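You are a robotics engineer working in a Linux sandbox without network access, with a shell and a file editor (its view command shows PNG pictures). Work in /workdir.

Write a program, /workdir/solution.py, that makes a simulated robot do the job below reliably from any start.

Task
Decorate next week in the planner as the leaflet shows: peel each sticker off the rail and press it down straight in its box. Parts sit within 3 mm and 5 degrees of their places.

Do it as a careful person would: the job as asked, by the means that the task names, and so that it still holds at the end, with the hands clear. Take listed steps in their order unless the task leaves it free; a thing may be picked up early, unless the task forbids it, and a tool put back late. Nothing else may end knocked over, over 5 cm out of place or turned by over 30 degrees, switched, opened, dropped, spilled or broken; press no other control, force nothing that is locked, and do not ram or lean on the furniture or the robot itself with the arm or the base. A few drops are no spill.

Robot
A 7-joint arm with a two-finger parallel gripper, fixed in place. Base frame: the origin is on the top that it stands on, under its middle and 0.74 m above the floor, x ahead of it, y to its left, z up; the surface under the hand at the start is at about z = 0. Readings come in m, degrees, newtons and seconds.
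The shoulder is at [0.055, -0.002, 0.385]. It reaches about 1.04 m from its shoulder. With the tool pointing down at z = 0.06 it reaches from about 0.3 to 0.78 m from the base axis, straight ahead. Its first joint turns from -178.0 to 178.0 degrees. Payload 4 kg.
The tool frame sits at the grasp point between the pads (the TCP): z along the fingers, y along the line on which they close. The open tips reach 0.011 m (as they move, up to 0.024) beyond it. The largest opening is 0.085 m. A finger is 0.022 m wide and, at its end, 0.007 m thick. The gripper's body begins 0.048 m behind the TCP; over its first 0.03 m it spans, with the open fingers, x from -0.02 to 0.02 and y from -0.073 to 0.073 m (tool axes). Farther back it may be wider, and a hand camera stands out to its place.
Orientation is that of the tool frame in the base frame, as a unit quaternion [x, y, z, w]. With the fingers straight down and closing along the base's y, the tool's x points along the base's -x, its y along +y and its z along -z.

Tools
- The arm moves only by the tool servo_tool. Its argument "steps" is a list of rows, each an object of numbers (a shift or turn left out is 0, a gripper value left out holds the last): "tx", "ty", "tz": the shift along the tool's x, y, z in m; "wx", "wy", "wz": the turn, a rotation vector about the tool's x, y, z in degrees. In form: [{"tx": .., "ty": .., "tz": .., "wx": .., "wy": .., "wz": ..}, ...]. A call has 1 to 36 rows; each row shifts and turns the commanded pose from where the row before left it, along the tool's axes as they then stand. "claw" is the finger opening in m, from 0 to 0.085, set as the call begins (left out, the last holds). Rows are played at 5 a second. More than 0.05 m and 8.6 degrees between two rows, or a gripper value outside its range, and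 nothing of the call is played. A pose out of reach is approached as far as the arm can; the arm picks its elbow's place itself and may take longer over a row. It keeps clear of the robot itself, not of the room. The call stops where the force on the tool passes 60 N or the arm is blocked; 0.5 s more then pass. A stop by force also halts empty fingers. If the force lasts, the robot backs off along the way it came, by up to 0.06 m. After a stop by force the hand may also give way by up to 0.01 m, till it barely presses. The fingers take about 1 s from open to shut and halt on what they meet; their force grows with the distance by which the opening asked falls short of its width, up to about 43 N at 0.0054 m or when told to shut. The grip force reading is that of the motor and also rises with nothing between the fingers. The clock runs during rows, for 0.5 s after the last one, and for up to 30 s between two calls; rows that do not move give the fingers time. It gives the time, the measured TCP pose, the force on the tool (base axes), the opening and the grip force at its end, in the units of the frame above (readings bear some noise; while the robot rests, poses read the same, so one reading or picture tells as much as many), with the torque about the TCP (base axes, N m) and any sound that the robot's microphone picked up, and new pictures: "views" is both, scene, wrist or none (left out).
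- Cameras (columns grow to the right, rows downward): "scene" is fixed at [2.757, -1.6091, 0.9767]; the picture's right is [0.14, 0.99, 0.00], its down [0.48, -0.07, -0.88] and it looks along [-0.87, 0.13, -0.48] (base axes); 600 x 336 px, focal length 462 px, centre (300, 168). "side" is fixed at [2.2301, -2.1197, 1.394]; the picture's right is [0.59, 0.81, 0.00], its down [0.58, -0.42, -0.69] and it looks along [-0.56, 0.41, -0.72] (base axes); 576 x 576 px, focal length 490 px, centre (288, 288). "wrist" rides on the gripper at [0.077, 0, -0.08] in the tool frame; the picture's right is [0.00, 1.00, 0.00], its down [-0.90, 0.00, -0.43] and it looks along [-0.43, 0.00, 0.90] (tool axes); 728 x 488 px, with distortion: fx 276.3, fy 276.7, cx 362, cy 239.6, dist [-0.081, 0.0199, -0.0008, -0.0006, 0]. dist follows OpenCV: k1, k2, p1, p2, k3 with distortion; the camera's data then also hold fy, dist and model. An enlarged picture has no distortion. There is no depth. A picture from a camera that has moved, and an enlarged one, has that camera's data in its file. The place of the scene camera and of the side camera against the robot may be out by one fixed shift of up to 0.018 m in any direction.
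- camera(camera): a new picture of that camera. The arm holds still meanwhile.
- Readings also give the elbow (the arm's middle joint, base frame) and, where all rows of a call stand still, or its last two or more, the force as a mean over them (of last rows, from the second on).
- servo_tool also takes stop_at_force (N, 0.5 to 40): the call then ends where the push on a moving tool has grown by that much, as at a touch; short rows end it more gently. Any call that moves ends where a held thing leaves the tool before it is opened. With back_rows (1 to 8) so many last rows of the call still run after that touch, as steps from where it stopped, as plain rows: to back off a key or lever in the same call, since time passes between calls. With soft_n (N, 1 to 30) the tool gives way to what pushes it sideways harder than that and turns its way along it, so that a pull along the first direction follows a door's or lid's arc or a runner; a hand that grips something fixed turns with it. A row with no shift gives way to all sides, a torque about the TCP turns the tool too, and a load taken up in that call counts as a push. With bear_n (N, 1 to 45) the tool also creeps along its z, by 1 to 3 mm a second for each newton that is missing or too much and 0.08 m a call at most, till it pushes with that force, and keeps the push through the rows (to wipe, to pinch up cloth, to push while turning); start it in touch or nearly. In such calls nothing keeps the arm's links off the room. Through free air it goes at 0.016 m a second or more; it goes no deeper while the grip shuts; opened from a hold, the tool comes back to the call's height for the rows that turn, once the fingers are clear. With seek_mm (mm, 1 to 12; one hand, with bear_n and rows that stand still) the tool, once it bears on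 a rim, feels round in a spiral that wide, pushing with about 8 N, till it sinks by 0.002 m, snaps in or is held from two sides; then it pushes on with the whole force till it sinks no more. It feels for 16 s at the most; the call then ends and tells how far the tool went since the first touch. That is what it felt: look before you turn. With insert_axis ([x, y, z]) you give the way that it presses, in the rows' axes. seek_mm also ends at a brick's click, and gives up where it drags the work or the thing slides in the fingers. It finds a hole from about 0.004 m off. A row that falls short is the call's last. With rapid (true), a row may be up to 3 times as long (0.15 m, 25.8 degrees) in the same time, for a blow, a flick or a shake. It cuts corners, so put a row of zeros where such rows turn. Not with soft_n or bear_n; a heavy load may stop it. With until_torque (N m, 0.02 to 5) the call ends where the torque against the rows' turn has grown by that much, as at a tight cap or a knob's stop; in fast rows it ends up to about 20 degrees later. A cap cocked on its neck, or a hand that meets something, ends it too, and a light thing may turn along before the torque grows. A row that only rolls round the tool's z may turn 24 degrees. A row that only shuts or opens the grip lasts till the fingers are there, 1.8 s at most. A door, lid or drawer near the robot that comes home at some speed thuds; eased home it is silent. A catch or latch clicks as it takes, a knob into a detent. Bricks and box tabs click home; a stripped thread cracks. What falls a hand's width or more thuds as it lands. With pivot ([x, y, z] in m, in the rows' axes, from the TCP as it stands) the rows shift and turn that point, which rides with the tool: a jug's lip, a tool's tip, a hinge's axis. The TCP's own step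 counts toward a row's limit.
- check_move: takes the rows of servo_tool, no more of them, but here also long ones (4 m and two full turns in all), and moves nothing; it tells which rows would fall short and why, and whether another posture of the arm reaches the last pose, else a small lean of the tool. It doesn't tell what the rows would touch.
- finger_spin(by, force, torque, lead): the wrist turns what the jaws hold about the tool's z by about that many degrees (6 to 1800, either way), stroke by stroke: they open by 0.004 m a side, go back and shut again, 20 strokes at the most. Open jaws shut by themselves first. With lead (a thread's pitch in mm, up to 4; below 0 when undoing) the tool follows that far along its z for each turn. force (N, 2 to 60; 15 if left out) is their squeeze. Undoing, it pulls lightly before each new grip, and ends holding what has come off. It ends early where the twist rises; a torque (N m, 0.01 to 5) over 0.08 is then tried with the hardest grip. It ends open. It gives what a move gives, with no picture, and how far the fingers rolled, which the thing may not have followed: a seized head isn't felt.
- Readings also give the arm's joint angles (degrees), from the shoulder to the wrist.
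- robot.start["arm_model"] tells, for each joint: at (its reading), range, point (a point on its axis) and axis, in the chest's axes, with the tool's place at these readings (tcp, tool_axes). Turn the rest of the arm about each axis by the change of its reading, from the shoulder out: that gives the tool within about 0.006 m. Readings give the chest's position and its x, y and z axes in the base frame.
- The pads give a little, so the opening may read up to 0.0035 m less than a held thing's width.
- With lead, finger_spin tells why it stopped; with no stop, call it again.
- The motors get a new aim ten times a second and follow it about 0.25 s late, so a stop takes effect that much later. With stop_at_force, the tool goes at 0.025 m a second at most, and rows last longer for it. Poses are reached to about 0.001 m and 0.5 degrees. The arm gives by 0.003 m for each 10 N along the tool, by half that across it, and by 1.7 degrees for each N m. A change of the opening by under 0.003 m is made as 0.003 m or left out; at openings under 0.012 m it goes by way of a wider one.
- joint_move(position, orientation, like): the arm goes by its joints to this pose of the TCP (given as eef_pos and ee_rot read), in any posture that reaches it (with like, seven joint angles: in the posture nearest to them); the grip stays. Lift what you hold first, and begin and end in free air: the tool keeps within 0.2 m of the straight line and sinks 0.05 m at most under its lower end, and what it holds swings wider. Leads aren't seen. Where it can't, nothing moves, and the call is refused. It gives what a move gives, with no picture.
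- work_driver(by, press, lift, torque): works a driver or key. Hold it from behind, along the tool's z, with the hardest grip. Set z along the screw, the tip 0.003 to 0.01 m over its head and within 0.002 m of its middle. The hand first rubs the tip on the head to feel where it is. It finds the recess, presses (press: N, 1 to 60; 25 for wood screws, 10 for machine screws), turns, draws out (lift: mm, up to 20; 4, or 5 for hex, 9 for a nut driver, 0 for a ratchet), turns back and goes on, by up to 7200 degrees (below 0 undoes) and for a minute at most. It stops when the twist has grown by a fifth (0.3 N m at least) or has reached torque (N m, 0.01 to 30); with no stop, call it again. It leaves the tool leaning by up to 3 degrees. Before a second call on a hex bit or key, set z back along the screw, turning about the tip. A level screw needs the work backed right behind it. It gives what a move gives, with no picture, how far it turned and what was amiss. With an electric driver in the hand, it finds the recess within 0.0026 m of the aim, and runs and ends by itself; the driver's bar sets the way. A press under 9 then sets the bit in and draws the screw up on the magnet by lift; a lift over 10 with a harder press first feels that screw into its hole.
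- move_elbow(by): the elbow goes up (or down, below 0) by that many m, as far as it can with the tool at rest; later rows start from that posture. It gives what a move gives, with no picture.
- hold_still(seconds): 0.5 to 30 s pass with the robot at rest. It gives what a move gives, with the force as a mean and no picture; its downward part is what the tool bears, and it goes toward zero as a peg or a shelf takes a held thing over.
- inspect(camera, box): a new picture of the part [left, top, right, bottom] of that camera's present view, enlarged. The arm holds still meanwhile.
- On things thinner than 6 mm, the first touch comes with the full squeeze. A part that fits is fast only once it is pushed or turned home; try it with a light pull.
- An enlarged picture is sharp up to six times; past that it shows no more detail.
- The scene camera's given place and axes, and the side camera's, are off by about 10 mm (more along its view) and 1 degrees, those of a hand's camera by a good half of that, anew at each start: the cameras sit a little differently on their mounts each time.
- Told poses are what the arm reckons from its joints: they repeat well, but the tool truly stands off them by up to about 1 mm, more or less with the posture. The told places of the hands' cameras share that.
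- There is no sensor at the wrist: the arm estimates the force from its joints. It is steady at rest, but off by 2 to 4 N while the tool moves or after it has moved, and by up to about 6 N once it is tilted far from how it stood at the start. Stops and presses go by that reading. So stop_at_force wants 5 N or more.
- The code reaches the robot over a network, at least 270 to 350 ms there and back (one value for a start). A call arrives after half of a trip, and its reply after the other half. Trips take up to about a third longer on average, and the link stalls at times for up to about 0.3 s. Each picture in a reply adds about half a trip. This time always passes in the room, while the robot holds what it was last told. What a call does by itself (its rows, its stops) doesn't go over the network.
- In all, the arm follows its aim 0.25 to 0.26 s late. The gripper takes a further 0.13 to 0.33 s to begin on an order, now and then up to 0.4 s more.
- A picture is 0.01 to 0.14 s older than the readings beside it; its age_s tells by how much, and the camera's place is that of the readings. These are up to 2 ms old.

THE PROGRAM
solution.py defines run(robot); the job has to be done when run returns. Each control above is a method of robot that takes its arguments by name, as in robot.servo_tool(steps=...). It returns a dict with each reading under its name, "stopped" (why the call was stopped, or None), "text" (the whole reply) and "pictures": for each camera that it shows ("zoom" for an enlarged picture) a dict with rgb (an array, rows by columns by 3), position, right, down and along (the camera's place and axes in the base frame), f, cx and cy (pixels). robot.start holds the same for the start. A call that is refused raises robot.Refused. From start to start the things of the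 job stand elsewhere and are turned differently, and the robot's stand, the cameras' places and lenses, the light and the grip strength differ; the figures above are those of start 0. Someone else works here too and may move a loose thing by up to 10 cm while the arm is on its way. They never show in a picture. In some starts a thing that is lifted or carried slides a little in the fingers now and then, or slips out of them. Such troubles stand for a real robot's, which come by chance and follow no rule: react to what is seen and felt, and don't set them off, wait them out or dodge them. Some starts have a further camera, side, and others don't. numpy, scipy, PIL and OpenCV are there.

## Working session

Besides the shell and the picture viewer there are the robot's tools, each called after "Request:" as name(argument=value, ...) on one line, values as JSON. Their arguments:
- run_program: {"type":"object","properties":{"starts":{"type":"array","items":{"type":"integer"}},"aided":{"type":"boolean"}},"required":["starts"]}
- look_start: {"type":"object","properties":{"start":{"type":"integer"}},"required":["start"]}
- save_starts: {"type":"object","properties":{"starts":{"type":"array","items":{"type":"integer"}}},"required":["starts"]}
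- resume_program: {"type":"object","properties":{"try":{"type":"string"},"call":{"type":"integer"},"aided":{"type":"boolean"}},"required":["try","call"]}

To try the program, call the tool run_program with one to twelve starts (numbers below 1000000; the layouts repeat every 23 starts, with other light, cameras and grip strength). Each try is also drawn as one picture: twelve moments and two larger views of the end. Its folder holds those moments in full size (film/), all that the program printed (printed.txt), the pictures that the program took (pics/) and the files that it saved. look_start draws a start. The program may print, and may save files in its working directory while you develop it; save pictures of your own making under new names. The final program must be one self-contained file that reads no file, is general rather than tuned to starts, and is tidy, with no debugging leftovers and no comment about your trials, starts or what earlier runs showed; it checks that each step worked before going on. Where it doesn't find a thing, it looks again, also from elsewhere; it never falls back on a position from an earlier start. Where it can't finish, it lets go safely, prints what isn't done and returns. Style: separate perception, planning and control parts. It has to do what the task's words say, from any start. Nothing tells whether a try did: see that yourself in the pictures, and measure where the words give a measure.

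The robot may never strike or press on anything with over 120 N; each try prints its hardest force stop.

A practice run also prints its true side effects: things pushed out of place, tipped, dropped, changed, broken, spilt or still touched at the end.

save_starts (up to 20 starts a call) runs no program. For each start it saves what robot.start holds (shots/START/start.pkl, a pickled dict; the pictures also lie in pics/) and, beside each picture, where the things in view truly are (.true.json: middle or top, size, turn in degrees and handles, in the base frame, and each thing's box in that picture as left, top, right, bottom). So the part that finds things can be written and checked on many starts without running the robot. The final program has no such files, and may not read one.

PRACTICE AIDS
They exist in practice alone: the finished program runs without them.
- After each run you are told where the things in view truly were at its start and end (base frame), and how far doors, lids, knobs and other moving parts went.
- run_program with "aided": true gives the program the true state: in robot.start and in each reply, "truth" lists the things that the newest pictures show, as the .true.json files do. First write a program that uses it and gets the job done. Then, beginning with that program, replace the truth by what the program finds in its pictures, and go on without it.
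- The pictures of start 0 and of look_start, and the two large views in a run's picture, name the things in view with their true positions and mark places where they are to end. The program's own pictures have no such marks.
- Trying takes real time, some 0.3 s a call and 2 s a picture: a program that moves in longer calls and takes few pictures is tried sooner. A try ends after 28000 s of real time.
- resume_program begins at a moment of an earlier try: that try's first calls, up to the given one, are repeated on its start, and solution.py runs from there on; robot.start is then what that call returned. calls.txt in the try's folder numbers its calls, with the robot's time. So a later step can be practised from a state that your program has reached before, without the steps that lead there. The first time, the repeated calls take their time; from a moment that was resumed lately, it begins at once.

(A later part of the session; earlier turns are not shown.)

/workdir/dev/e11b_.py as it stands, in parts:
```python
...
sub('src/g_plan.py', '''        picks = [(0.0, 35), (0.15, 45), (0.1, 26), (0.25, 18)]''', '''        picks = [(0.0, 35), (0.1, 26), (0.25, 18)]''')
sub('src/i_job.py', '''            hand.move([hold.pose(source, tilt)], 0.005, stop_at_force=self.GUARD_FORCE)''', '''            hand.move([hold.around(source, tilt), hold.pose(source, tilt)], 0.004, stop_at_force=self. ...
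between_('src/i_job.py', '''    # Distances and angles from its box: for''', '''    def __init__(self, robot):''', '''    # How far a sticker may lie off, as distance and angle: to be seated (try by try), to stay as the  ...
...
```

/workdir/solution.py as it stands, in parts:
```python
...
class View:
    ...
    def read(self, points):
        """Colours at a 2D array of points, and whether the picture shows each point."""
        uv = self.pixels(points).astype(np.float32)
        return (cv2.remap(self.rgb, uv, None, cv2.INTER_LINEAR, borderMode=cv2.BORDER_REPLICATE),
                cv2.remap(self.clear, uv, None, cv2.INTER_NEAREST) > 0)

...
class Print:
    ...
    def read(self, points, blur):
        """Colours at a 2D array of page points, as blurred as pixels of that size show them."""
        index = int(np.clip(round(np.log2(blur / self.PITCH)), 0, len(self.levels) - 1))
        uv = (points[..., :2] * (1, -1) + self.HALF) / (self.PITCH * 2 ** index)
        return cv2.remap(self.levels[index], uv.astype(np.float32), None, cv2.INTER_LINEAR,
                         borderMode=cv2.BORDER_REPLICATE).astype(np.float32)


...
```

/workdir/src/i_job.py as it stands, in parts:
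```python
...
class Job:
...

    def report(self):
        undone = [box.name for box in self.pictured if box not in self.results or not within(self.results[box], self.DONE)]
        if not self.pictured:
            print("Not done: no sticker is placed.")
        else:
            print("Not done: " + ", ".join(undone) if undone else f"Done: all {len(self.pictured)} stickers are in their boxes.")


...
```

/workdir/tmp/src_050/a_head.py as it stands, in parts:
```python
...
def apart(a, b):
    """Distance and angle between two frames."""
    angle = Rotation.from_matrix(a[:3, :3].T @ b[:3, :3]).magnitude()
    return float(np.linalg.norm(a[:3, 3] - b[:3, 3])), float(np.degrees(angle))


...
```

```bash
cd /workdir; cat src/h_hand.py
```

```text
# ======================================================================================================
# Control
# ======================================================================================================

class Trouble(Exception):
    """A step has not worked."""


class Hand:
    """The arm with its gripper and camera, commanded by tool poses."""

    ROWS_PER_CALL = 36
    NEAR = (0.003, 2.0)  # distance and angle within which a pose counts as reached

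    def __init__(self, robot):
        self.robot, self.reading = robot, robot.start
        self.model, self.mount = ArmModel(robot.start), Mount()
        self.aim = self.pose

    @property
    def pose(self):
        return frame(Rotation.from_quat(self.reading["ee_rot"]).as_matrix(), self.reading["eef_pos"])

    @property
    def posture(self):
        return np.array(self.reading["joint angles"], float)

    @property
    def opening(self):
        return float(self.reading["finger_gap"])

    @property
    def give(self):
        """How far the tool stands above its aim."""
        return self.pose[2, 3] - self.aim[2, 3]

    @property
    def holds(self):
        """Whether the shut fingers have something between them."""
        return self.opening >= 0.0002

    def _play(self, poses, **options):
        """Play one row per pose; return whether the call ran to its end."""
        rows = []
        for start, end in zip([self.aim] + poses, poses):
            step = inverse(start) @ end
            values = np.r_[step[:3, 3], Rotation.from_matrix(step[:3, :3]).as_rotvec(degrees=True)]
            rows.append(dict(zip(("tx", "ty", "tz", "wx", "wy", "wz"), values.tolist())))
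        return self._take(self.robot.servo_tool(steps=rows, **options), poses[-1])

    def _take(self, reading, goal):
        """Take in a move's reply. Only a stop for a change of what is held leaves the move to be taken up again."""
        self.reading, stop = reading, reading["stopped"]
        self.aim = self.pose if stop else goal
        if stop and "left the tool" not in stop:
            raise Trouble("something is in the arm's way")
        return not stop

    def follow(self, goals, step, **options):
        """Aim at tool poses along straight lines, be they reached or not."""
        poses = subdivide(self.aim, goals, step, 7)
        for _ in range(4 + len(poses) // self.ROWS_PER_CALL):
            part, poses = poses[:self.ROWS_PER_CALL], poses[self.ROWS_PER_CALL:]
            if not self._play(part, **options):
                nearest = int(np.argmin([np.dot(apart(self.pose, pose), (1, 0.002)) for pose in part]))
                poses = subdivide(self.aim, part[min(nearest + 1, len(part) - 1):] + poses, step, 7)
            if not poses:
                return
        raise Trouble("the arm keeps stopping")

    def move(self, goals, step=0.03, **options):
        """Go through tool poses along straight lines."""
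        self.follow(goals, step, **options)
        if not within(inverse(self.pose) @ self.aim, self.NEAR):
            self._play([self.aim] * 5)
            if not within(inverse(self.pose) @ self.aim, self.NEAR):
                raise Trouble("the arm does not reach a pose")

    def press(self, way, touch, give, step=0.005):
        """Go along a way of tool poses, then down past a pose in touch with the page till the arm gives by so much.
        The arm's spring tells a light push better than its force reading does."""
        for spare in np.arange(0.0017, 0.014, 0.002):
            deep = shift(z=-give - spare) @ touch
            self.follow(way + [deep, deep], step)
            if self.give > give:
                return
            way = []
        raise Trouble("the page is not felt where it should be")

    def rise(self, height):
        """Go straight up to a height, or as far toward it as the arm can."""
        climb = height - self.aim[2, 3]
        if climb > 0:
            with suppress(Trouble):
                self.follow([shift(z=climb) @ self.aim], 0.02)

    def travel(self, room, posture):
        """Go through free air to a posture."""
        route = room.route(self.posture, posture)
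        if route is None:
            raise Trouble("there is no free way for the arm")
        for _ in range(len(route) + 8):
            goal = self.model.forward(route[0])[0]
            try:
                reading = self.robot.joint_move(position=goal[:3, 3].tolist(), like=route[0].tolist(),
                                                orientation=Rotation.from_matrix(goal[:3, :3]).as_quat().tolist())
            except self.robot.Refused:
                route.insert(0, (self.posture + route[0]) / 2)
                continue
            if self._take(reading, goal):
                route.pop(0)
            if not route:
                return
        raise Trouble("the arm does not get along its way")

    def grip(self, opening, sink=0.0):
        """Open or shut the fingers, while the tool's aim sinks by so much."""
        self._play([shift(z=-sink * share) @ self.aim for share in (0.5, 1, 1)], claw=opening)

    def look(self, point=None, span=0.0):
        """A new view from the wrist camera; with a point, an enlarged one of the span around it."""
        picture = self.robot.camera(camera="wrist")["pictures"]["wrist"]
        view = View(picture, self.mount, self.pose, self.opening)
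        if point is None:
            return view
        middle, half = view.pixels(np.asarray(point)), span / 2 / view.pixel_size(point)
        box = np.clip([middle - half, middle + half], 0, view.rgb.shape[1::-1]).astype(int).ravel().tolist()
        return View(self.robot.inspect(camera="wrist", box=box)["pictures"]["zoom"], self.mount, self.pose, self.opening)
```

```bash
cd /workdir; python3 - <<'E'
p='src/i_job.py'
s=open(p).read()
old='''    def report(self):
        undone ='''
new='''    def report(self):
        for box, error in self.results.items():
            distance, angle = apart(np.eye(4), error)
            print(f"{box.name}: pressed down {1000 * distance:.1f} mm and {angle:.1f} degrees from its place")
        undone ='''
assert old in s
open(p,'w').write(s.replace(old,new))
E
grep -n "def apart" -A6 src/a_head.py; cat src/build.sh; sh src/build.sh; wc solution.py; python3 -m pyflakes solution.py 2>&1 | head; cd dev; time python3 fake.py 5 2>&1 | tail -15; cd ..; grep -n "harness\|open(\|pickle\|truth" solution.py; nproc
```

```text
61:def apart(a, b):
62-    """Distance and angle between two frames."""
63-    angle = Rotation.from_matrix(a[:3, :3].T @ b[:3, :3]).magnitude()
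64-    return float(np.linalg.norm(a[:3, 3] - b[:3, 3])), float(np.degrees(angle))
65-
66-
67-def within(error, bounds):
#!/bin/bash
# build.sh [dev] [extra.py]
cd /workdir; cat src/[a-y]_*.py > solution.py
if [ "$1" = dev ]; then cat dev/harness.py >> solution.py; [ -n "$2" ] && cat $2 >> solution.py; fi
python3 -m py_compile solution.py && wc -l solution.py
1709 solution.py
 1709 10356 85150 solution.py
python3.13: No module named pyflakes
5 10/10 t609 cpu4 st0.7 blu 30, yel 0, gre 0, bla 8, tea 8, red 25, pin 38, bro 50, pur R-14, ora R-8
2
real	0m4.826s
user	0m4.856s
sys	0m0.106s
```

```bash
cd /workdir; cp -r src tmp/src_053; cp solution.py tmp/solution_053.py
```

```text
(no output)
```

Request:
run_program(starts=[6900,6924,6950,6975,6999,7024,7049,7076,7100,7125,7150,7175])

```text
start 6900: the program ran to its end; ended at 1156 s after 534 calls; force stops 0; side effects: none; picture: runs/053_start6900/film.png
truly, at the start (base frame, m): blue dotted sticker middle [0.204, -0.238, 0.079], turned 0.0 degrees; yellow sunflower sticker middle [0.265, -0.238, 0.079], turned 0.0 degrees; purple garland sticker middle [0.346, -0.239, 0.079], turned 0.0 degrees; green gingham sticker middle [0.427, -0.238, 0.079], turned 0.0 degrees; black night-flower sticker middle [0.488, -0.238, 0.079], turned 0.0 degrees; teal checklist sticker middle [0.549, -0.238, 0.079], turned 0.0 degrees; red pinstripe sticker middle [0.61, -0.238, 0.079], turned 0.0 degrees; orange striped sticker middle [0.692, -0.239, 0.079], turned 0.0 degrees; pink paw-print sticker middle [0.773, -0.238, 0.079], turned 0.0 degrees; brown leopard sticker middle [0.834, -0.238, 0.079], turned 0.0 degrees; sticker board middle [0.52, -0.36, 0.04], turned 0.0 degrees; open weekly planner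 middle [0.52, -0.402, 0.024], turned 0.0 degrees; layout leaflet middle [0.517, 0.005, 0.133], turned -4.0 degrees
truly, at the end (base frame, m): blue dotted sticker middle [0.644, -0.448, 0.02], turned 0.0 degrees; yellow sunflower sticker middle [0.396, -0.394, 0.02], turned 0.0 degrees; purple garland sticker middle [0.663, -0.492, 0.02], turned -1.0 degrees; green gingham sticker middle [0.477, -0.449, 0.02], turned 1.0 degrees; black night-flower sticker middle [0.562, -0.394, 0.02], turned 1.0 degrees; teal checklist sticker middle [0.355, -0.341, 0.02], turned 0.0 degrees; red pinstripe sticker middle [0.684, -0.394, 0.02], turned 0.0 degrees; orange striped sticker middle [0.415, -0.494, 0.02], turned 0.0 degrees; pink paw-print sticker middle [0.604, -0.34, 0.02], turned 1.0 degrees; brown leopard sticker middle [0.437, -0.34, 0.02], turned 2.0 degrees; open weekly planner middle [0.52, -0.404, 0.024], turned 0.0 degrees; sticker board middle [0.521, -0.361, 0.04], turned 0.0 degrees
SUN row 2: it does not stay in its box
SAT row 3: pressed down 1.8 mm and 0.4 degrees from its place
MON row 2: pressed down 0.0 mm and 0.4 degrees from its place
WED row 3: pressed down 1.5 mm and 0.4 degrees from its place
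THU row 2: pressed down 0.9 mm and 0.4 degrees from its place
NOTES row 1: pressed down 0.2 mm and 0.0 degrees from its place
SUN row 2: pressed down 1.0 mm and 0.4 degrees from its place
FRI row 1: pressed down 0.9 mm and 0.4 degrees from its place
TUE row 1: pressed down 0.8 mm and 1.6 degrees from its place
SAT-SUN strip: pressed down 1.8 mm and 1.6 degrees from its place
MON-TUE strip: pressed down 1.5 mm and 0.4 degrees from its place
Done: all 10 stickers are in their boxes.

start 6924: the program ran to its end; ended at 535 s after 247 calls; force stops 0; side effects: week green is still touched; picture: runs/053_start6924/film.png
truly, at the start (base frame, m): blue dotted sticker middle [0.846, 0.238, 0.079], turned -180.0 degrees; yellow sunflower sticker middle [0.785, 0.238, 0.079], turned -180.0 degrees; purple garland sticker middle [0.704, 0.239, 0.079], turned -180.0 degrees; green gingham sticker middle [0.623, 0.238, 0.079], turned -180.0 degrees; black night-flower sticker middle [0.562, 0.238, 0.079], turned -180.0 degrees; teal checklist sticker middle [0.501, 0.238, 0.079], turned -180.0 degrees; red pinstripe sticker middle [0.44, 0.238, 0.079], turned -180.0 degrees; orange striped sticker middle [0.358, 0.239, 0.079], turned -180.0 degrees; pink paw-print sticker middle [0.277, 0.238, 0.079], turned -180.0 degrees; brown leopard sticker middle [0.216, 0.238, 0.079], turned -180.0 degrees
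truly, at the end (base frame, m): blue dotted sticker middle [0.407, 0.451, 0.02], turned 180.0 degrees; yellow sunflower sticker middle [0.654, 0.396, 0.02], turned 180.0 degrees; purple garland sticker middle [0.704, 0.24, 0.079], turned 180.0 degrees; green gingham sticker middle [0.558, 0.466, 0.216], turned -94.0 degrees; black night-flower sticker middle [0.562, 0.238, 0.079], turned 180.0 degrees; teal checklist sticker middle [0.501, 0.238, 0.079], turned 180.0 degrees; orange striped sticker middle [0.358, 0.24, 0.079], turned 180.0 degrees; pink paw-print sticker middle [0.277, 0.238, 0.079], turned 180.0 degrees; brown leopard sticker middle [0.216, 0.238, 0.079], turned 180.0 degrees; open weekly planner middle [0.53, 0.407, 0.024], turned 180.0 degrees; sticker board middle [0.53, 0.36, 0.04], turned 180.0 degrees
WED row 3: it is not seen in its box
WED row 3: it is not seen in its box
WED row 3: it is not seen in its box
WED row 3: it is not seen in its box
Stopped: the sticker for WED row 3 stays in the fingers
SAT row 3: pressed down 1.4 mm and 0.4 degrees from its place
MON row 2: pressed down 0.2 mm and 0.4 degrees from its place
Not done: NOTES row 1, TUE row 1, WED row 3, THU row 2, FRI row 1, SUN row 2, MON-TUE strip, SAT-SUN strip

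start 6950: the program ran to its end; ended at 960 s after 465 calls; force stops 0; side effects: none; picture: runs/053_start6950/film.png
truly, at the start (base frame, m): yellow sunflower sticker middle [0.391, 0.054, 0.079], turned 45.0 degrees; purple garland sticker middle [0.449, 0.111, 0.079], turned 45.0 degrees; green gingham sticker middle [0.506, 0.169, 0.079], turned 45.0 degrees; black night-flower sticker middle [0.549, 0.212, 0.079], turned 45.0 degrees; teal checklist sticker middle [0.592, 0.256, 0.079], turned 45.0 degrees; red pinstripe sticker middle [0.635, 0.299, 0.079], turned 45.0 degrees; orange striped sticker middle [0.694, 0.355, 0.079], turned 45.0 degrees; pink paw-print sticker middle [0.75, 0.414, 0.079], turned 45.0 degrees; brown leopard sticker middle [0.793, 0.457, 0.079], turned 45.0 degrees; open weekly planner middle [0.687, 0.119, 0.024], turned 45.0 degrees; sticker board middle [0.658, 0.149, 0.04], turned 45.0 degrees
truly, at the end (base frame, m): blue dotted sticker middle [0.808, 0.176, 0.02], turned 45.0 degrees; yellow sunflower sticker middle [0.594, 0.038, 0.02], turned 45.0 degrees; purple garland sticker middle [0.856, 0.158, 0.02], turned 44.0 degrees; green gingham sticker middle [0.691, 0.056, 0.02], turned 45.0 degrees; black night-flower sticker middle [0.712, 0.155, 0.02], turned 45.0 degrees; teal checklist sticker middle [0.529, 0.047, 0.02], turned 45.0 degrees; red pinstripe sticker middle [0.798, 0.241, 0.02], turned 46.0 degrees; orange striped sticker middle [0.678, -0.019, 0.02], turned 45.0 degrees; pink paw-print sticker middle [0.704, 0.222, 0.02], turned 45.0 degrees; brown leopard sticker middle [0.585, 0.104, 0.02], turned 46.0 degrees; open weekly planner middle [0.689, 0.118, 0.024], turned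 45.0 degrees; sticker board middle [0.658, 0.149, 0.04], turned 45.0 degrees
SAT row 3: pressed down 0.2 mm and 0.4 degrees from its place
MON row 2: pressed down 0.6 mm and 0.4 degrees from its place
WED row 3: pressed down 1.6 mm and 0.4 degrees from its place
THU row 2: pressed down 0.9 mm and 0.4 degrees from its place
NOTES row 1: pressed down 1.3 mm and 0.4 degrees from its place
SUN row 2: pressed down 1.1 mm and 0.4 degrees from its place
FRI row 1: pressed down 2.1 mm and 0.4 degrees from its place
TUE row 1: pressed down 0.8 mm and 0.4 degrees from its place
SAT-SUN strip: pressed down 1.8 mm and 0.8 degrees from its place
MON-TUE strip: pressed down 1.2 mm and 0.4 degrees from its place
Done: all 10 stickers are in their boxes.

start 6975: the program ran to its end; ended at 1025 s after 479 calls; force stops 0; side effects: none; picture: runs/053_start6975/film.png
truly, at the start (base frame, m): blue dotted sticker middle [0.104, -0.238, 0.079], turned 0.0 degrees; yellow sunflower sticker middle [0.165, -0.238, 0.079], turned 0.0 degrees; purple garland sticker middle [0.246, -0.239, 0.079], turned 0.0 degrees; green gingham sticker middle [0.327, -0.238, 0.079], turned 0.0 degrees; black night-flower sticker middle [0.388, -0.238, 0.079], turned 0.0 degrees; teal checklist sticker middle [0.449, -0.238, 0.079], turned 0.0 degrees; red pinstripe sticker middle [0.51, -0.238, 0.079], turned 0.0 degrees; orange striped sticker middle [0.592, -0.239, 0.079], turned 0.0 degrees; pink paw-print sticker middle [0.673, -0.238, 0.079], turned 0.0 degrees; brown leopard sticker middle [0.734, -0.238, 0.079], turned 0.0 degrees; sticker board middle [0.42, -0.36, 0.04], turned 0.0 degrees; open weekly planner middle [0.42, -0.402, 0.024], turned 0.0 degrees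; layout leaflet middle [0.462, 0.02, 0.133], turned 12.0 degrees
truly, at the end (base frame, m): blue dotted sticker middle [0.544, -0.449, 0.02], turned -1.0 degrees; yellow sunflower sticker middle [0.296, -0.392, 0.02], turned 0.0 degrees; purple garland sticker middle [0.563, -0.493, 0.02], turned 1.0 degrees; green gingham sticker middle [0.377, -0.448, 0.02], turned 0.0 degrees; black night-flower sticker middle [0.463, -0.394, 0.02], turned 0.0 degrees; teal checklist sticker middle [0.255, -0.342, 0.02], turned 0.0 degrees; red pinstripe sticker middle [0.585, -0.395, 0.02], turned 0.0 degrees; orange striped sticker middle [0.314, -0.493, 0.02], turned -1.0 degrees; pink paw-print sticker middle [0.503, -0.341, 0.02], turned 0.0 degrees; brown leopard sticker middle [0.337, -0.341, 0.02], turned 0.0 degrees; open weekly planner middle [0.42, -0.404, 0.024], turned 0.0 degrees; sticker board middle [0.421, -0.361, 0.04], turned 0.0 degrees
SAT row 3: pressed down 1.2 mm and 0.8 degrees from its place
MON row 2: pressed down 2.3 mm and 0.4 degrees from its place
WED row 3: pressed down 0.7 mm and 0.4 degrees from its place
THU row 2: pressed down 0.6 mm and 0.4 degrees from its place
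NOTES row 1: pressed down 2.0 mm and 0.4 degrees from its place
SUN row 2: pressed down 1.4 mm and 0.4 degrees from its place
FRI row 1: pressed down 1.2 mm and 0.4 degrees from its place
TUE row 1: pressed down 1.1 mm and 0.4 degrees from its place
SAT-SUN strip: pressed down 1.5 mm and 0.4 degrees from its place
MON-TUE strip: pressed down 2.1 mm and 1.2 degrees from its place
Done: all 10 stickers are in their boxes.

start 6999: the program ran to its end; ended at 1121 s after 537 calls; force stops 0; side effects: none; picture: runs/053_start6999/film.png
truly, at the start (base frame, m): blue dotted sticker middle [0.846, 0.238, 0.079], turned -180.0 degrees; yellow sunflower sticker middle [0.785, 0.238, 0.079], turned -180.0 degrees; purple garland sticker middle [0.704, 0.239, 0.079], turned -180.0 degrees; green gingham sticker middle [0.623, 0.238, 0.079], turned -180.0 degrees; black night-flower sticker middle [0.562, 0.238, 0.079], turned -180.0 degrees; teal checklist sticker middle [0.501, 0.238, 0.079], turned -180.0 degrees; red pinstripe sticker middle [0.44, 0.238, 0.079], turned -180.0 degrees; orange striped sticker middle [0.358, 0.239, 0.079], turned -180.0 degrees; pink paw-print sticker middle [0.277, 0.238, 0.079], turned -180.0 degrees; brown leopard sticker middle [0.216, 0.238, 0.079], turned -180.0 degrees; sticker board middle [0.53, 0.36, 0.04], turned -180.0 degrees; open weekly planner middle [0.53, 0.402, 0.024], turned -180.0 degrees; layout leaflet middle [0.648, -0.019, 0.133], turned -160.0 degrees
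truly, at the end (base frame, m): blue dotted sticker middle [0.406, 0.448, 0.02], turned -179.0 degrees; yellow sunflower sticker middle [0.655, 0.395, 0.02], turned -179.0 degrees; purple garland sticker middle [0.383, 0.492, 0.02], turned -180.0 degrees; green gingham sticker middle [0.573, 0.448, 0.02], turned 180.0 degrees; black night-flower sticker middle [0.487, 0.393, 0.022], turned -179.0 degrees; teal checklist sticker middle [0.695, 0.341, 0.02], turned -180.0 degrees; red pinstripe sticker middle [0.365, 0.392, 0.02], turned -180.0 degrees; orange striped sticker middle [0.631, 0.493, 0.02], turned -180.0 degrees; pink paw-print sticker middle [0.447, 0.339, 0.02], turned -180.0 degrees; brown leopard sticker middle [0.614, 0.34, 0.02], turned -180.0 degrees; open weekly planner middle [0.53, 0.403, 0.024], turned -180.0 degrees; sticker board middle [0.531, 0.36, 0.04], turned 180.0 degrees
NOTES row 1: the planner is not where it was
NOTES row 1: the planner is not where it was
SAT row 3: pressed down 1.5 mm and 0.4 degrees from its place
MON row 2: pressed down 1.3 mm and 0.4 degrees from its place
WED row 3: pressed down 1.2 mm and 0.4 degrees from its place
THU row 2: pressed down 1.0 mm and 0.8 degrees from its place
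NOTES row 1: pressed down 1.2 mm and 0.0 degrees from its place
SUN row 2: pressed down 0.4 mm and 0.4 degrees from its place
FRI row 1: pressed down 0.2 mm and 0.4 degrees from its place
TUE row 1: pressed down 1.2 mm and 0.4 degrees from its place
SAT-SUN strip: pressed down 2.1 mm and 0.4 degrees from its place
MON-TUE strip: pressed down 2.1 mm and 0.0 degrees from its place
Done: all 10 stickers are in their boxes.

start 7024: the program ran to its end; ended at 1008 s after 469 calls; force stops 0; side effects: none; picture: runs/053_start7024/film.png
truly, at the start (base frame, m): blue dotted sticker middle [0.846, 0.238, 0.079], turned -180.0 degrees; yellow sunflower sticker middle [0.785, 0.238, 0.079], turned -180.0 degrees; purple garland sticker middle [0.704, 0.239, 0.079], turned -180.0 degrees; green gingham sticker middle [0.623, 0.238, 0.079], turned -180.0 degrees; black night-flower sticker middle [0.562, 0.238, 0.079], turned -180.0 degrees; teal checklist sticker middle [0.501, 0.238, 0.079], turned -180.0 degrees; red pinstripe sticker middle [0.44, 0.238, 0.079], turned -180.0 degrees; orange striped sticker middle [0.358, 0.239, 0.079], turned -180.0 degrees; pink paw-print sticker middle [0.277, 0.238, 0.079], turned -180.0 degrees; brown leopard sticker middle [0.216, 0.238, 0.079], turned -180.0 degrees; layout leaflet middle [0.647, 0.052, 0.133], turned 176.0 degrees; sticker board middle [0.53, 0.36, 0.04], turned -180.0 degrees; open weekly planner middle [0.53, 0.402, 0.024], turned -180.0 degrees
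truly, at the end (base frame, m): blue dotted sticker middle [0.407, 0.45, 0.02], turned -180.0 degrees; yellow sunflower sticker middle [0.656, 0.397, 0.02], turned 180.0 degrees; purple garland sticker middle [0.384, 0.493, 0.02], turned -179.0 degrees; green gingham sticker middle [0.574, 0.45, 0.02], turned -180.0 degrees; black night-flower sticker middle [0.489, 0.396, 0.02], turned -180.0 degrees; teal checklist sticker middle [0.697, 0.343, 0.02], turned -179.0 degrees; red pinstripe sticker middle [0.367, 0.395, 0.02], turned -180.0 degrees; orange striped sticker middle [0.634, 0.496, 0.02], turned -179.0 degrees; pink paw-print sticker middle [0.448, 0.341, 0.02], turned -180.0 degrees; brown leopard sticker middle [0.616, 0.342, 0.02], turned 180.0 degrees; open weekly planner middle [0.531, 0.405, 0.024], turned -180.0 degrees; sticker board middle [0.531, 0.361, 0.04], turned 180.0 degrees; layout leaflet middle [0.647, 0.052, 0.133], turned 176.0 degrees
SAT row 3: pressed down 2.1 mm and 0.4 degrees from its place
MON row 2: pressed down 1.5 mm and 0.4 degrees from its place
WED row 3: pressed down 0.8 mm and 0.4 degrees from its place
THU row 2: pressed down 1.6 mm and 0.4 degrees from its place
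NOTES row 1: pressed down 1.4 mm and 0.4 degrees from its place
SUN row 2: pressed down 1.5 mm and 0.4 degrees from its place
FRI row 1: pressed down 1.3 mm and 0.4 degrees from its place
TUE row 1: pressed down 0.8 mm and 0.4 degrees from its place
SAT-SUN strip: pressed down 2.0 mm and 0.4 degrees from its place
MON-TUE strip: pressed down 0.6 mm and 0.4 degrees from its place
Done: all 10 stickers are in their boxes.

start 7049: the program ran to its end; ended at 1058 s after 487 calls; force stops 0; side effects: none; picture: runs/053_start7049/film.png
truly, at the start (base frame, m): blue dotted sticker middle [0.154, -0.238, 0.079], turned 0.0 degrees; yellow sunflower sticker middle [0.215, -0.238, 0.079], turned 0.0 degrees; purple garland sticker middle [0.296, -0.24, 0.079], turned 0.0 degrees; green gingham sticker middle [0.377, -0.238, 0.079], turned 0.0 degrees; black night-flower sticker middle [0.438, -0.238, 0.079], turned 0.0 degrees; teal checklist sticker middle [0.499, -0.238, 0.079], turned 0.0 degrees; red pinstripe sticker middle [0.56, -0.238, 0.079], turned 0.0 degrees; orange striped sticker middle [0.642, -0.24, 0.079], turned 0.0 degrees; pink paw-print sticker middle [0.723, -0.238, 0.079], turned 0.0 degrees; brown leopard sticker middle [0.784, -0.238, 0.079], turned 0.0 degrees; sticker board middle [0.47, -0.36, 0.04], turned 0.0 degrees; open weekly planner middle [0.47, -0.402, 0.024], turned 0.0 degrees; layout leaflet middle [0.452, 0.014, 0.133], turned -17.0 degrees
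truly, at the end (base frame, m): blue dotted sticker middle [0.595, -0.45, 0.02], turned 0.0 degrees; yellow sunflower sticker middle [0.347, -0.396, 0.02], turned 0.0 degrees; purple garland sticker middle [0.613, -0.495, 0.02], turned 0.0 degrees; green gingham sticker middle [0.427, -0.45, 0.02], turned 0.0 degrees; black night-flower sticker middle [0.514, -0.396, 0.02], turned 0.0 degrees; teal checklist sticker middle [0.306, -0.342, 0.02], turned 0.0 degrees; red pinstripe sticker middle [0.635, -0.396, 0.02], turned 0.0 degrees; orange striped sticker middle [0.365, -0.495, 0.02], turned 0.0 degrees; pink paw-print sticker middle [0.555, -0.342, 0.02], turned 0.0 degrees; brown leopard sticker middle [0.387, -0.342, 0.02], turned 0.0 degrees; open weekly planner middle [0.471, -0.405, 0.024], turned 0.0 degrees; sticker board middle [0.47, -0.361, 0.04], turned 0.0 degrees
SAT row 3: pressed down 1.7 mm and 0.4 degrees from its place
MON row 2: pressed down 1.1 mm and 0.4 degrees from its place
WED row 3: pressed down 1.0 mm and 0.0 degrees from its place
THU row 2: pressed down 0.8 mm and 0.4 degrees from its place
NOTES row 1: pressed down 0.8 mm and 0.4 degrees from its place
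SUN row 2: pressed down 1.4 mm and 0.4 degrees from its place
FRI row 1: pressed down 1.3 mm and 0.4 degrees from its place
TUE row 1: pressed down 1.5 mm and 0.4 degrees from its place
SAT-SUN strip: pressed down 2.3 mm and 0.4 degrees from its place
MON-TUE strip: pressed down 2.0 mm and 0.4 degrees from its place
Done: all 10 stickers are in their boxes.

start 7076: the program ran to its end; ended at 1102 s after 532 calls; force stops 0; side effects: none; picture: runs/053_start7076/film.png
truly, at the start (base frame, m): blue dotted sticker middle [0.846, 0.238, 0.079], turned -180.0 degrees; yellow sunflower sticker middle [0.785, 0.238, 0.079], turned -180.0 degrees; purple garland sticker middle [0.704, 0.239, 0.079], turned -180.0 degrees; green gingham sticker middle [0.623, 0.238, 0.079], turned -180.0 degrees; black night-flower sticker middle [0.562, 0.238, 0.079], turned -180.0 degrees; teal checklist sticker middle [0.501, 0.238, 0.079], turned -180.0 degrees; red pinstripe sticker middle [0.44, 0.238, 0.079], turned -180.0 degrees; orange striped sticker middle [0.358, 0.239, 0.079], turned -180.0 degrees; pink paw-print sticker middle [0.277, 0.238, 0.079], turned -180.0 degrees; brown leopard sticker middle [0.216, 0.238, 0.079], turned -180.0 degrees; layout leaflet middle [0.654, -0.028, 0.133], turned 165.0 degrees
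truly, at the end (base frame, m): blue dotted sticker middle [0.404, 0.451, 0.02], turned -180.0 degrees; yellow sunflower sticker middle [0.653, 0.4, 0.02], turned -180.0 degrees; purple garland sticker middle [0.382, 0.495, 0.02], turned -179.0 degrees; green gingham sticker middle [0.572, 0.453, 0.02], turned -179.0 degrees; black night-flower sticker middle [0.487, 0.397, 0.02], turned -180.0 degrees; teal checklist sticker middle [0.694, 0.347, 0.02], turned -180.0 degrees; red pinstripe sticker middle [0.365, 0.395, 0.02], turned -180.0 degrees; orange striped sticker middle [0.629, 0.499, 0.02], turned 180.0 degrees; pink paw-print sticker middle [0.446, 0.343, 0.02], turned -179.0 degrees; brown leopard sticker middle [0.613, 0.345, 0.02], turned -179.0 degrees; open weekly planner middle [0.529, 0.407, 0.024], turned -179.0 degrees; sticker board middle [0.531, 0.361, 0.04], turned 180.0 degrees
WED row 3: it does not stay in its box
SAT row 3: pressed down 2.0 mm and 0.4 degrees from its place
MON row 2: pressed down 1.8 mm and 0.4 degrees from its place
WED row 3: pressed down 1.5 mm and 0.4 degrees from its place
THU row 2: pressed down 0.7 mm and 0.4 degrees from its place
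NOTES row 1: pressed down 2.0 mm and 0.4 degrees from its place
SUN row 2: pressed down 0.4 mm and 0.4 degrees from its place
FRI row 1: pressed down 1.0 mm and 0.4 degrees from its place
TUE row 1: pressed down 0.6 mm and 0.4 degrees from its place
SAT-SUN strip: pressed down 2.0 mm and 0.4 degrees from its place
MON-TUE strip: pressed down 2.3 mm and 0.8 degrees from its place
Done: all 10 stickers are in their boxes.

start 7100: the program ran to its end; ended at 1102 s after 499 calls; force stops 0; side effects: none; picture: runs/053_start7100/film.png
truly, at the start (base frame, m): purple garland sticker middle [0.346, 0.21, 0.079], turned 0.0 degrees; green gingham sticker middle [0.428, 0.212, 0.079], turned 0.0 degrees; black night-flower sticker middle [0.489, 0.212, 0.079], turned 0.0 degrees; teal checklist sticker middle [0.55, 0.212, 0.079], turned 0.0 degrees; red pinstripe sticker middle [0.611, 0.212, 0.079], turned 0.0 degrees; orange striped sticker middle [0.692, 0.21, 0.079], turned 0.0 degrees; pink paw-print sticker middle [0.773, 0.212, 0.079], turned 0.0 degrees; brown leopard sticker middle [0.834, 0.212, 0.079], turned 0.0 degrees; sticker board middle [0.52, 0.09, 0.04], turned 0.0 degrees; layout leaflet middle [0.4, 0.465, 0.133], turned -12.0 degrees; open weekly planner middle [0.52, 0.048, 0.024], turned 0.0 degrees
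truly, at the end (base frame, m): blue dotted sticker middle [0.647, 0.0, 0.02], turned 2.0 degrees; yellow sunflower sticker middle [0.398, 0.046, 0.02], turned 2.0 degrees; purple garland sticker middle [0.67, -0.044, 0.02], turned 2.0 degrees; green gingham sticker middle [0.479, -0.005, 0.02], turned 2.0 degrees; black night-flower sticker middle [0.565, 0.052, 0.02], turned 2.0 degrees; teal checklist sticker middle [0.356, 0.098, 0.02], turned 4.0 degrees; red pinstripe sticker middle [0.686, 0.055, 0.02], turned 2.0 degrees; orange striped sticker middle [0.42, -0.052, 0.02], turned 2.0 degrees; pink paw-print sticker middle [0.603, 0.108, 0.02], turned 2.0 degrees; brown leopard sticker middle [0.437, 0.101, 0.02], turned 2.0 degrees; open weekly planner middle [0.522, 0.041, 0.024], turned 2.0 degrees; sticker board middle [0.521, 0.09, 0.04], turned 0.0 degrees
SAT row 3: pressed down 1.7 mm and 0.0 degrees from its place
MON row 2: pressed down 1.6 mm and 0.4 degrees from its place
WED row 3: pressed down 1.4 mm and 0.0 degrees from its place
THU row 2: pressed down 1.0 mm and 0.4 degrees from its place
NOTES row 1: pressed down 2.0 mm and 1.6 degrees from its place
SUN row 2: pressed down 1.8 mm and 0.4 degrees from its place
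FRI row 1: pressed down 0.5 mm and 0.4 degrees from its place
TUE row 1: pressed down 1.8 mm and 0.4 degrees from its place
SAT-SUN strip: pressed down 1.3 mm and 0.0 degrees from its place
MON-TUE strip: pressed down 1.5 mm and 0.4 degrees from its place
Done: all 10 stickers are in their boxes.

start 7125: the program ran to its end; ended at 1003 s after 467 calls; force stops 0; side effects: none; picture: runs/053_start7125/film.png
truly, at the start (base frame, m): blue dotted sticker middle [-0.006, 0.294, 0.079], turned 45.0 degrees; yellow sunflower sticker middle [0.038, 0.337, 0.079], turned 45.0 degrees; purple garland sticker middle [0.096, 0.394, 0.079], turned 45.0 degrees; green gingham sticker middle [0.152, 0.452, 0.079], turned 45.0 degrees; black night-flower sticker middle [0.196, 0.495, 0.079], turned 45.0 degrees; teal checklist sticker middle [0.239, 0.538, 0.079], turned 45.0 degrees; red pinstripe sticker middle [0.282, 0.581, 0.079], turned 45.0 degrees; orange striped sticker middle [0.34, 0.638, 0.079], turned 45.0 degrees; pink paw-print sticker middle [0.397, 0.696, 0.079], turned 45.0 degrees; brown leopard sticker middle [0.44, 0.74, 0.079], turned 45.0 degrees; layout leaflet middle [0.105, 0.652, 0.133], turned 48.0 degrees
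truly, at the end (base frame, m): blue dotted sticker middle [0.455, 0.456, 0.02], turned 45.0 degrees; yellow sunflower sticker middle [0.242, 0.321, 0.02], turned 45.0 degrees; purple garland sticker middle [0.503, 0.44, 0.02], turned 44.0 degrees; green gingham sticker middle [0.337, 0.339, 0.02], turned 45.0 degrees; black night-flower sticker middle [0.361, 0.438, 0.02], turned 44.0 degrees; teal checklist sticker middle [0.175, 0.332, 0.02], turned 45.0 degrees; red pinstripe sticker middle [0.448, 0.524, 0.02], turned 45.0 degrees; orange striped sticker middle [0.324, 0.264, 0.02], turned 47.0 degrees; pink paw-print sticker middle [0.352, 0.505, 0.02], turned 45.0 degrees; brown leopard sticker middle [0.233, 0.388, 0.02], turned 46.0 degrees; open weekly planner middle [0.336, 0.401, 0.024], turned 45.0 degrees; sticker board middle [0.305, 0.432, 0.04], turned 45.0 degrees
SAT row 3: pressed down 1.4 mm and 0.0 degrees from its place
MON row 2: pressed down 1.8 mm and 0.4 degrees from its place
WED row 3: pressed down 1.1 mm and 0.0 degrees from its place
THU row 2: pressed down 1.0 mm and 0.4 degrees from its place
NOTES row 1: pressed down 0.9 mm and 0.4 degrees from its place
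SUN row 2: pressed down 1.4 mm and 0.4 degrees from its place
FRI row 1: pressed down 0.8 mm and 0.4 degrees from its place
TUE row 1: pressed down 1.1 mm and 1.6 degrees from its place
SAT-SUN strip: pressed down 1.6 mm and 0.8 degrees from its place
MON-TUE strip: pressed down 2.0 mm and 2.4 degrees from its place
Done: all 10 stickers are in their boxes.

start 7150: the program ran to its end; ended at 959 s after 462 calls; force stops 0; side effects: none; picture: runs/053_start7150/film.png
truly, at the start (base frame, m): purple garland sticker middle [0.346, -0.19, 0.079], turned 0.0 degrees; green gingham sticker middle [0.427, -0.188, 0.079], turned 0.0 degrees; black night-flower sticker middle [0.488, -0.188, 0.079], turned 0.0 degrees; teal checklist sticker middle [0.549, -0.188, 0.079], turned 0.0 degrees; red pinstripe sticker middle [0.61, -0.188, 0.079], turned 0.0 degrees; orange striped sticker middle [0.692, -0.19, 0.079], turned 0.0 degrees; pink paw-print sticker middle [0.773, -0.188, 0.079], turned 0.0 degrees; brown leopard sticker middle [0.834, -0.188, 0.079], turned 0.0 degrees; sticker board middle [0.52, -0.31, 0.04], turned 0.0 degrees; open weekly planner middle [0.52, -0.352, 0.024], turned 0.0 degrees; layout leaflet middle [0.612, 0.029, 0.133], turned 12.0 degrees
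truly, at the end (base frame, m): blue dotted sticker middle [0.645, -0.401, 0.02], turned 0.0 degrees; yellow sunflower sticker middle [0.396, -0.345, 0.02], turned 0.0 degrees; purple garland sticker middle [0.664, -0.447, 0.02], turned 0.0 degrees; green gingham sticker middle [0.477, -0.4, 0.02], turned 0.0 degrees; black night-flower sticker middle [0.563, -0.347, 0.02], turned -1.0 degrees; teal checklist sticker middle [0.356, -0.29, 0.02], turned -1.0 degrees; red pinstripe sticker middle [0.686, -0.347, 0.02], turned -1.0 degrees; orange striped sticker middle [0.415, -0.445, 0.02], turned 0.0 degrees; pink paw-print sticker middle [0.605, -0.293, 0.02], turned 0.0 degrees; brown leopard sticker middle [0.438, -0.292, 0.02], turned 0.0 degrees; open weekly planner middle [0.521, -0.355, 0.024], turned 0.0 degrees; sticker board middle [0.52, -0.311, 0.04], turned 0.0 degrees
SAT row 3: pressed down 1.0 mm and 0.0 degrees from its place
MON row 2: pressed down 1.1 mm and 0.4 degrees from its place
WED row 3: pressed down 1.0 mm and 0.4 degrees from its place
THU row 2: pressed down 1.6 mm and 0.4 degrees from its place
NOTES row 1: pressed down 0.6 mm and 0.4 degrees from its place
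SUN row 2: pressed down 1.3 mm and 0.4 degrees from its place
FRI row 1: pressed down 1.5 mm and 0.4 degrees from its place
TUE row 1: pressed down 1.5 mm and 0.4 degrees from its place
SAT-SUN strip: pressed down 0.9 mm and 0.4 degrees from its place
MON-TUE strip: pressed down 2.0 mm and 0.0 degrees from its place
Done: all 10 stickers are in their boxes.

start 7175: the program ran to its end; ended at 982 s after 482 calls; force stops 0; side effects: none; picture: runs/053_start7175/film.png
truly, at the start (base frame, m): blue dotted sticker middle [0.767, -0.43, 0.079], turned 135.0 degrees; yellow sunflower sticker middle [0.724, -0.386, 0.079], turned 135.0 degrees; purple garland sticker middle [0.667, -0.328, 0.079], turned 135.0 degrees; green gingham sticker middle [0.609, -0.272, 0.079], turned 135.0 degrees; black night-flower sticker middle [0.566, -0.228, 0.079], turned 135.0 degrees; teal checklist sticker middle [0.522, -0.185, 0.079], turned 135.0 degrees; red pinstripe sticker middle [0.479, -0.142, 0.079], turned 135.0 degrees; orange striped sticker middle [0.423, -0.084, 0.079], turned 135.0 degrees; pink paw-print sticker middle [0.364, -0.027, 0.079], turned 135.0 degrees; brown leopard sticker middle [0.321, 0.016, 0.079], turned 135.0 degrees; layout leaflet middle [0.449, -0.482, 0.133], turned 148.0 degrees; sticker board middle [0.629, -0.12, 0.04], turned 135.0 degrees; open weekly planner middle [0.659, -0.09, 0.024], turned 135.0 degrees
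truly, at the end (base frame, m): blue dotted sticker middle [0.605, 0.03, 0.02], turned 136.0 degrees; yellow sunflower sticker middle [0.744, -0.181, 0.02], turned 136.0 degrees; purple garland sticker middle [0.621, 0.078, 0.02], turned 135.0 degrees; green gingham sticker middle [0.724, -0.085, 0.02], turned 135.0 degrees; black night-flower sticker middle [0.625, -0.064, 0.02], turned 136.0 degrees; teal checklist sticker middle [0.737, -0.247, 0.02], turned 136.0 degrees; red pinstripe sticker middle [0.538, 0.019, 0.02], turned 136.0 degrees; orange striped sticker middle [0.799, -0.094, 0.02], turned 135.0 degrees; pink paw-print sticker middle [0.559, -0.076, 0.02], turned 136.0 degrees; brown leopard sticker middle [0.678, -0.191, 0.02], turned 136.0 degrees; open weekly planner middle [0.663, -0.088, 0.024], turned 136.0 degrees; sticker board middle [0.63, -0.12, 0.04], turned 135.0 degrees
SAT row 3: pressed down 1.2 mm and 0.4 degrees from its place
MON row 2: pressed down 0.2 mm and 0.4 degrees from its place
WED row 3: pressed down 1.3 mm and 0.8 degrees from its place
THU row 2: pressed down 1.0 mm and 0.4 degrees from its place
NOTES row 1: pressed down 1.0 mm and 0.4 degrees from its place
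SUN row 2: pressed down 1.0 mm and 0.4 degrees from its place
FRI row 1: pressed down 1.2 mm and 0.4 degrees from its place
TUE row 1: pressed down 0.5 mm and 0.4 degrees from its place
SAT-SUN strip: pressed down 0.8 mm and 0.4 degrees from its place
MON-TUE strip: pressed down 1.1 mm and 0.4 degrees from its place
Done: all 10 stickers are in their boxes.
```

```bash
cd /workdir; ls runs/053_start6924 runs/053_start6924/pics | head -120; ls runs/053_start6999 runs/053_start6999/film
```

```text
runs/053_start6924:
calls.txt
film
film.png
pics
printed.txt
solution.py

runs/053_start6924/pics:
000_scene.json
000_scene.png
000_side.json
000_side.png
000_wrist.json
000_wrist.png
004_wrist.json
004_wrist.png
006_wrist.json
006_wrist.png
009_wrist.json
009_wrist.png
012_wrist.json
012_wrist.png
014_wrist.json
014_wrist.png
017_wrist.json
017_wrist.png
021_wrist.json
021_wrist.png
023_wrist.json
023_wrist.png
026_wrist.json
026_wrist.png
029_wrist.json
029_wrist.png
031_wrist.json
031_wrist.png
037_wrist.json
037_wrist.png
038_zoom.json
038_zoom.png
045_wrist.json
045_wrist.png
048_wrist.json
048_wrist.png
054_wrist.json
054_wrist.png
058_wrist.json
058_wrist.png
061_wrist.json
061_wrist.png
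063_wrist.json
063_wrist.png
066_wrist.json
066_wrist.png
068_wrist.json
068_wrist.png
072_wrist.json
072_wrist.png
074_wrist.json
074_wrist.png
077_wrist.json
077_wrist.png
086_wrist.json
086_wrist.png
099_wrist.json
099_wrist.png
101_wrist.json
101_wrist.png
102_zoom.json
102_zoom.png
109_wrist.json
109_wrist.png
112_wrist.json
112_wrist.png
118_wrist.json
118_wrist.png
121_wrist.json
121_wrist.png
125_wrist.json
125_wrist.png
127_wrist.json
127_wrist.png
129_wrist.json
129_wrist.png
138_wrist.json
138_wrist.png
150_wrist.json
150_wrist.png
153_wrist.json
153_wrist.png
154_zoom.json
154_zoom.png
157_wrist.json
157_wrist.png
159_wrist.json
159_wrist.png
165_wrist.json
165_wrist.png
168_wrist.json
168_wrist.png
172_wrist.json
172_wrist.png
174_wrist.json
174_wrist.png
178_wrist.json
178_wrist.png
181_wrist.json
181_wrist.png
184_wrist.json
184_wrist.png
186_wrist.json
186_wrist.png
190_wrist.json
190_wrist.png
193_wrist.json
193_wrist.png
195_wrist.json
195_wrist.png
197_wrist.json
runs/053_start6999:
calls.txt
film
film.png
pics
printed.txt
solution.py

runs/053_start6999/film:
00_0s.png
01_45s.png
02_88s.png
03_131s.png
04_187s.png
05_264s.png
06_374s.png
07_518s.png
08_715s.png
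09_839s.png
10_983s.png
11_1121s.png
```

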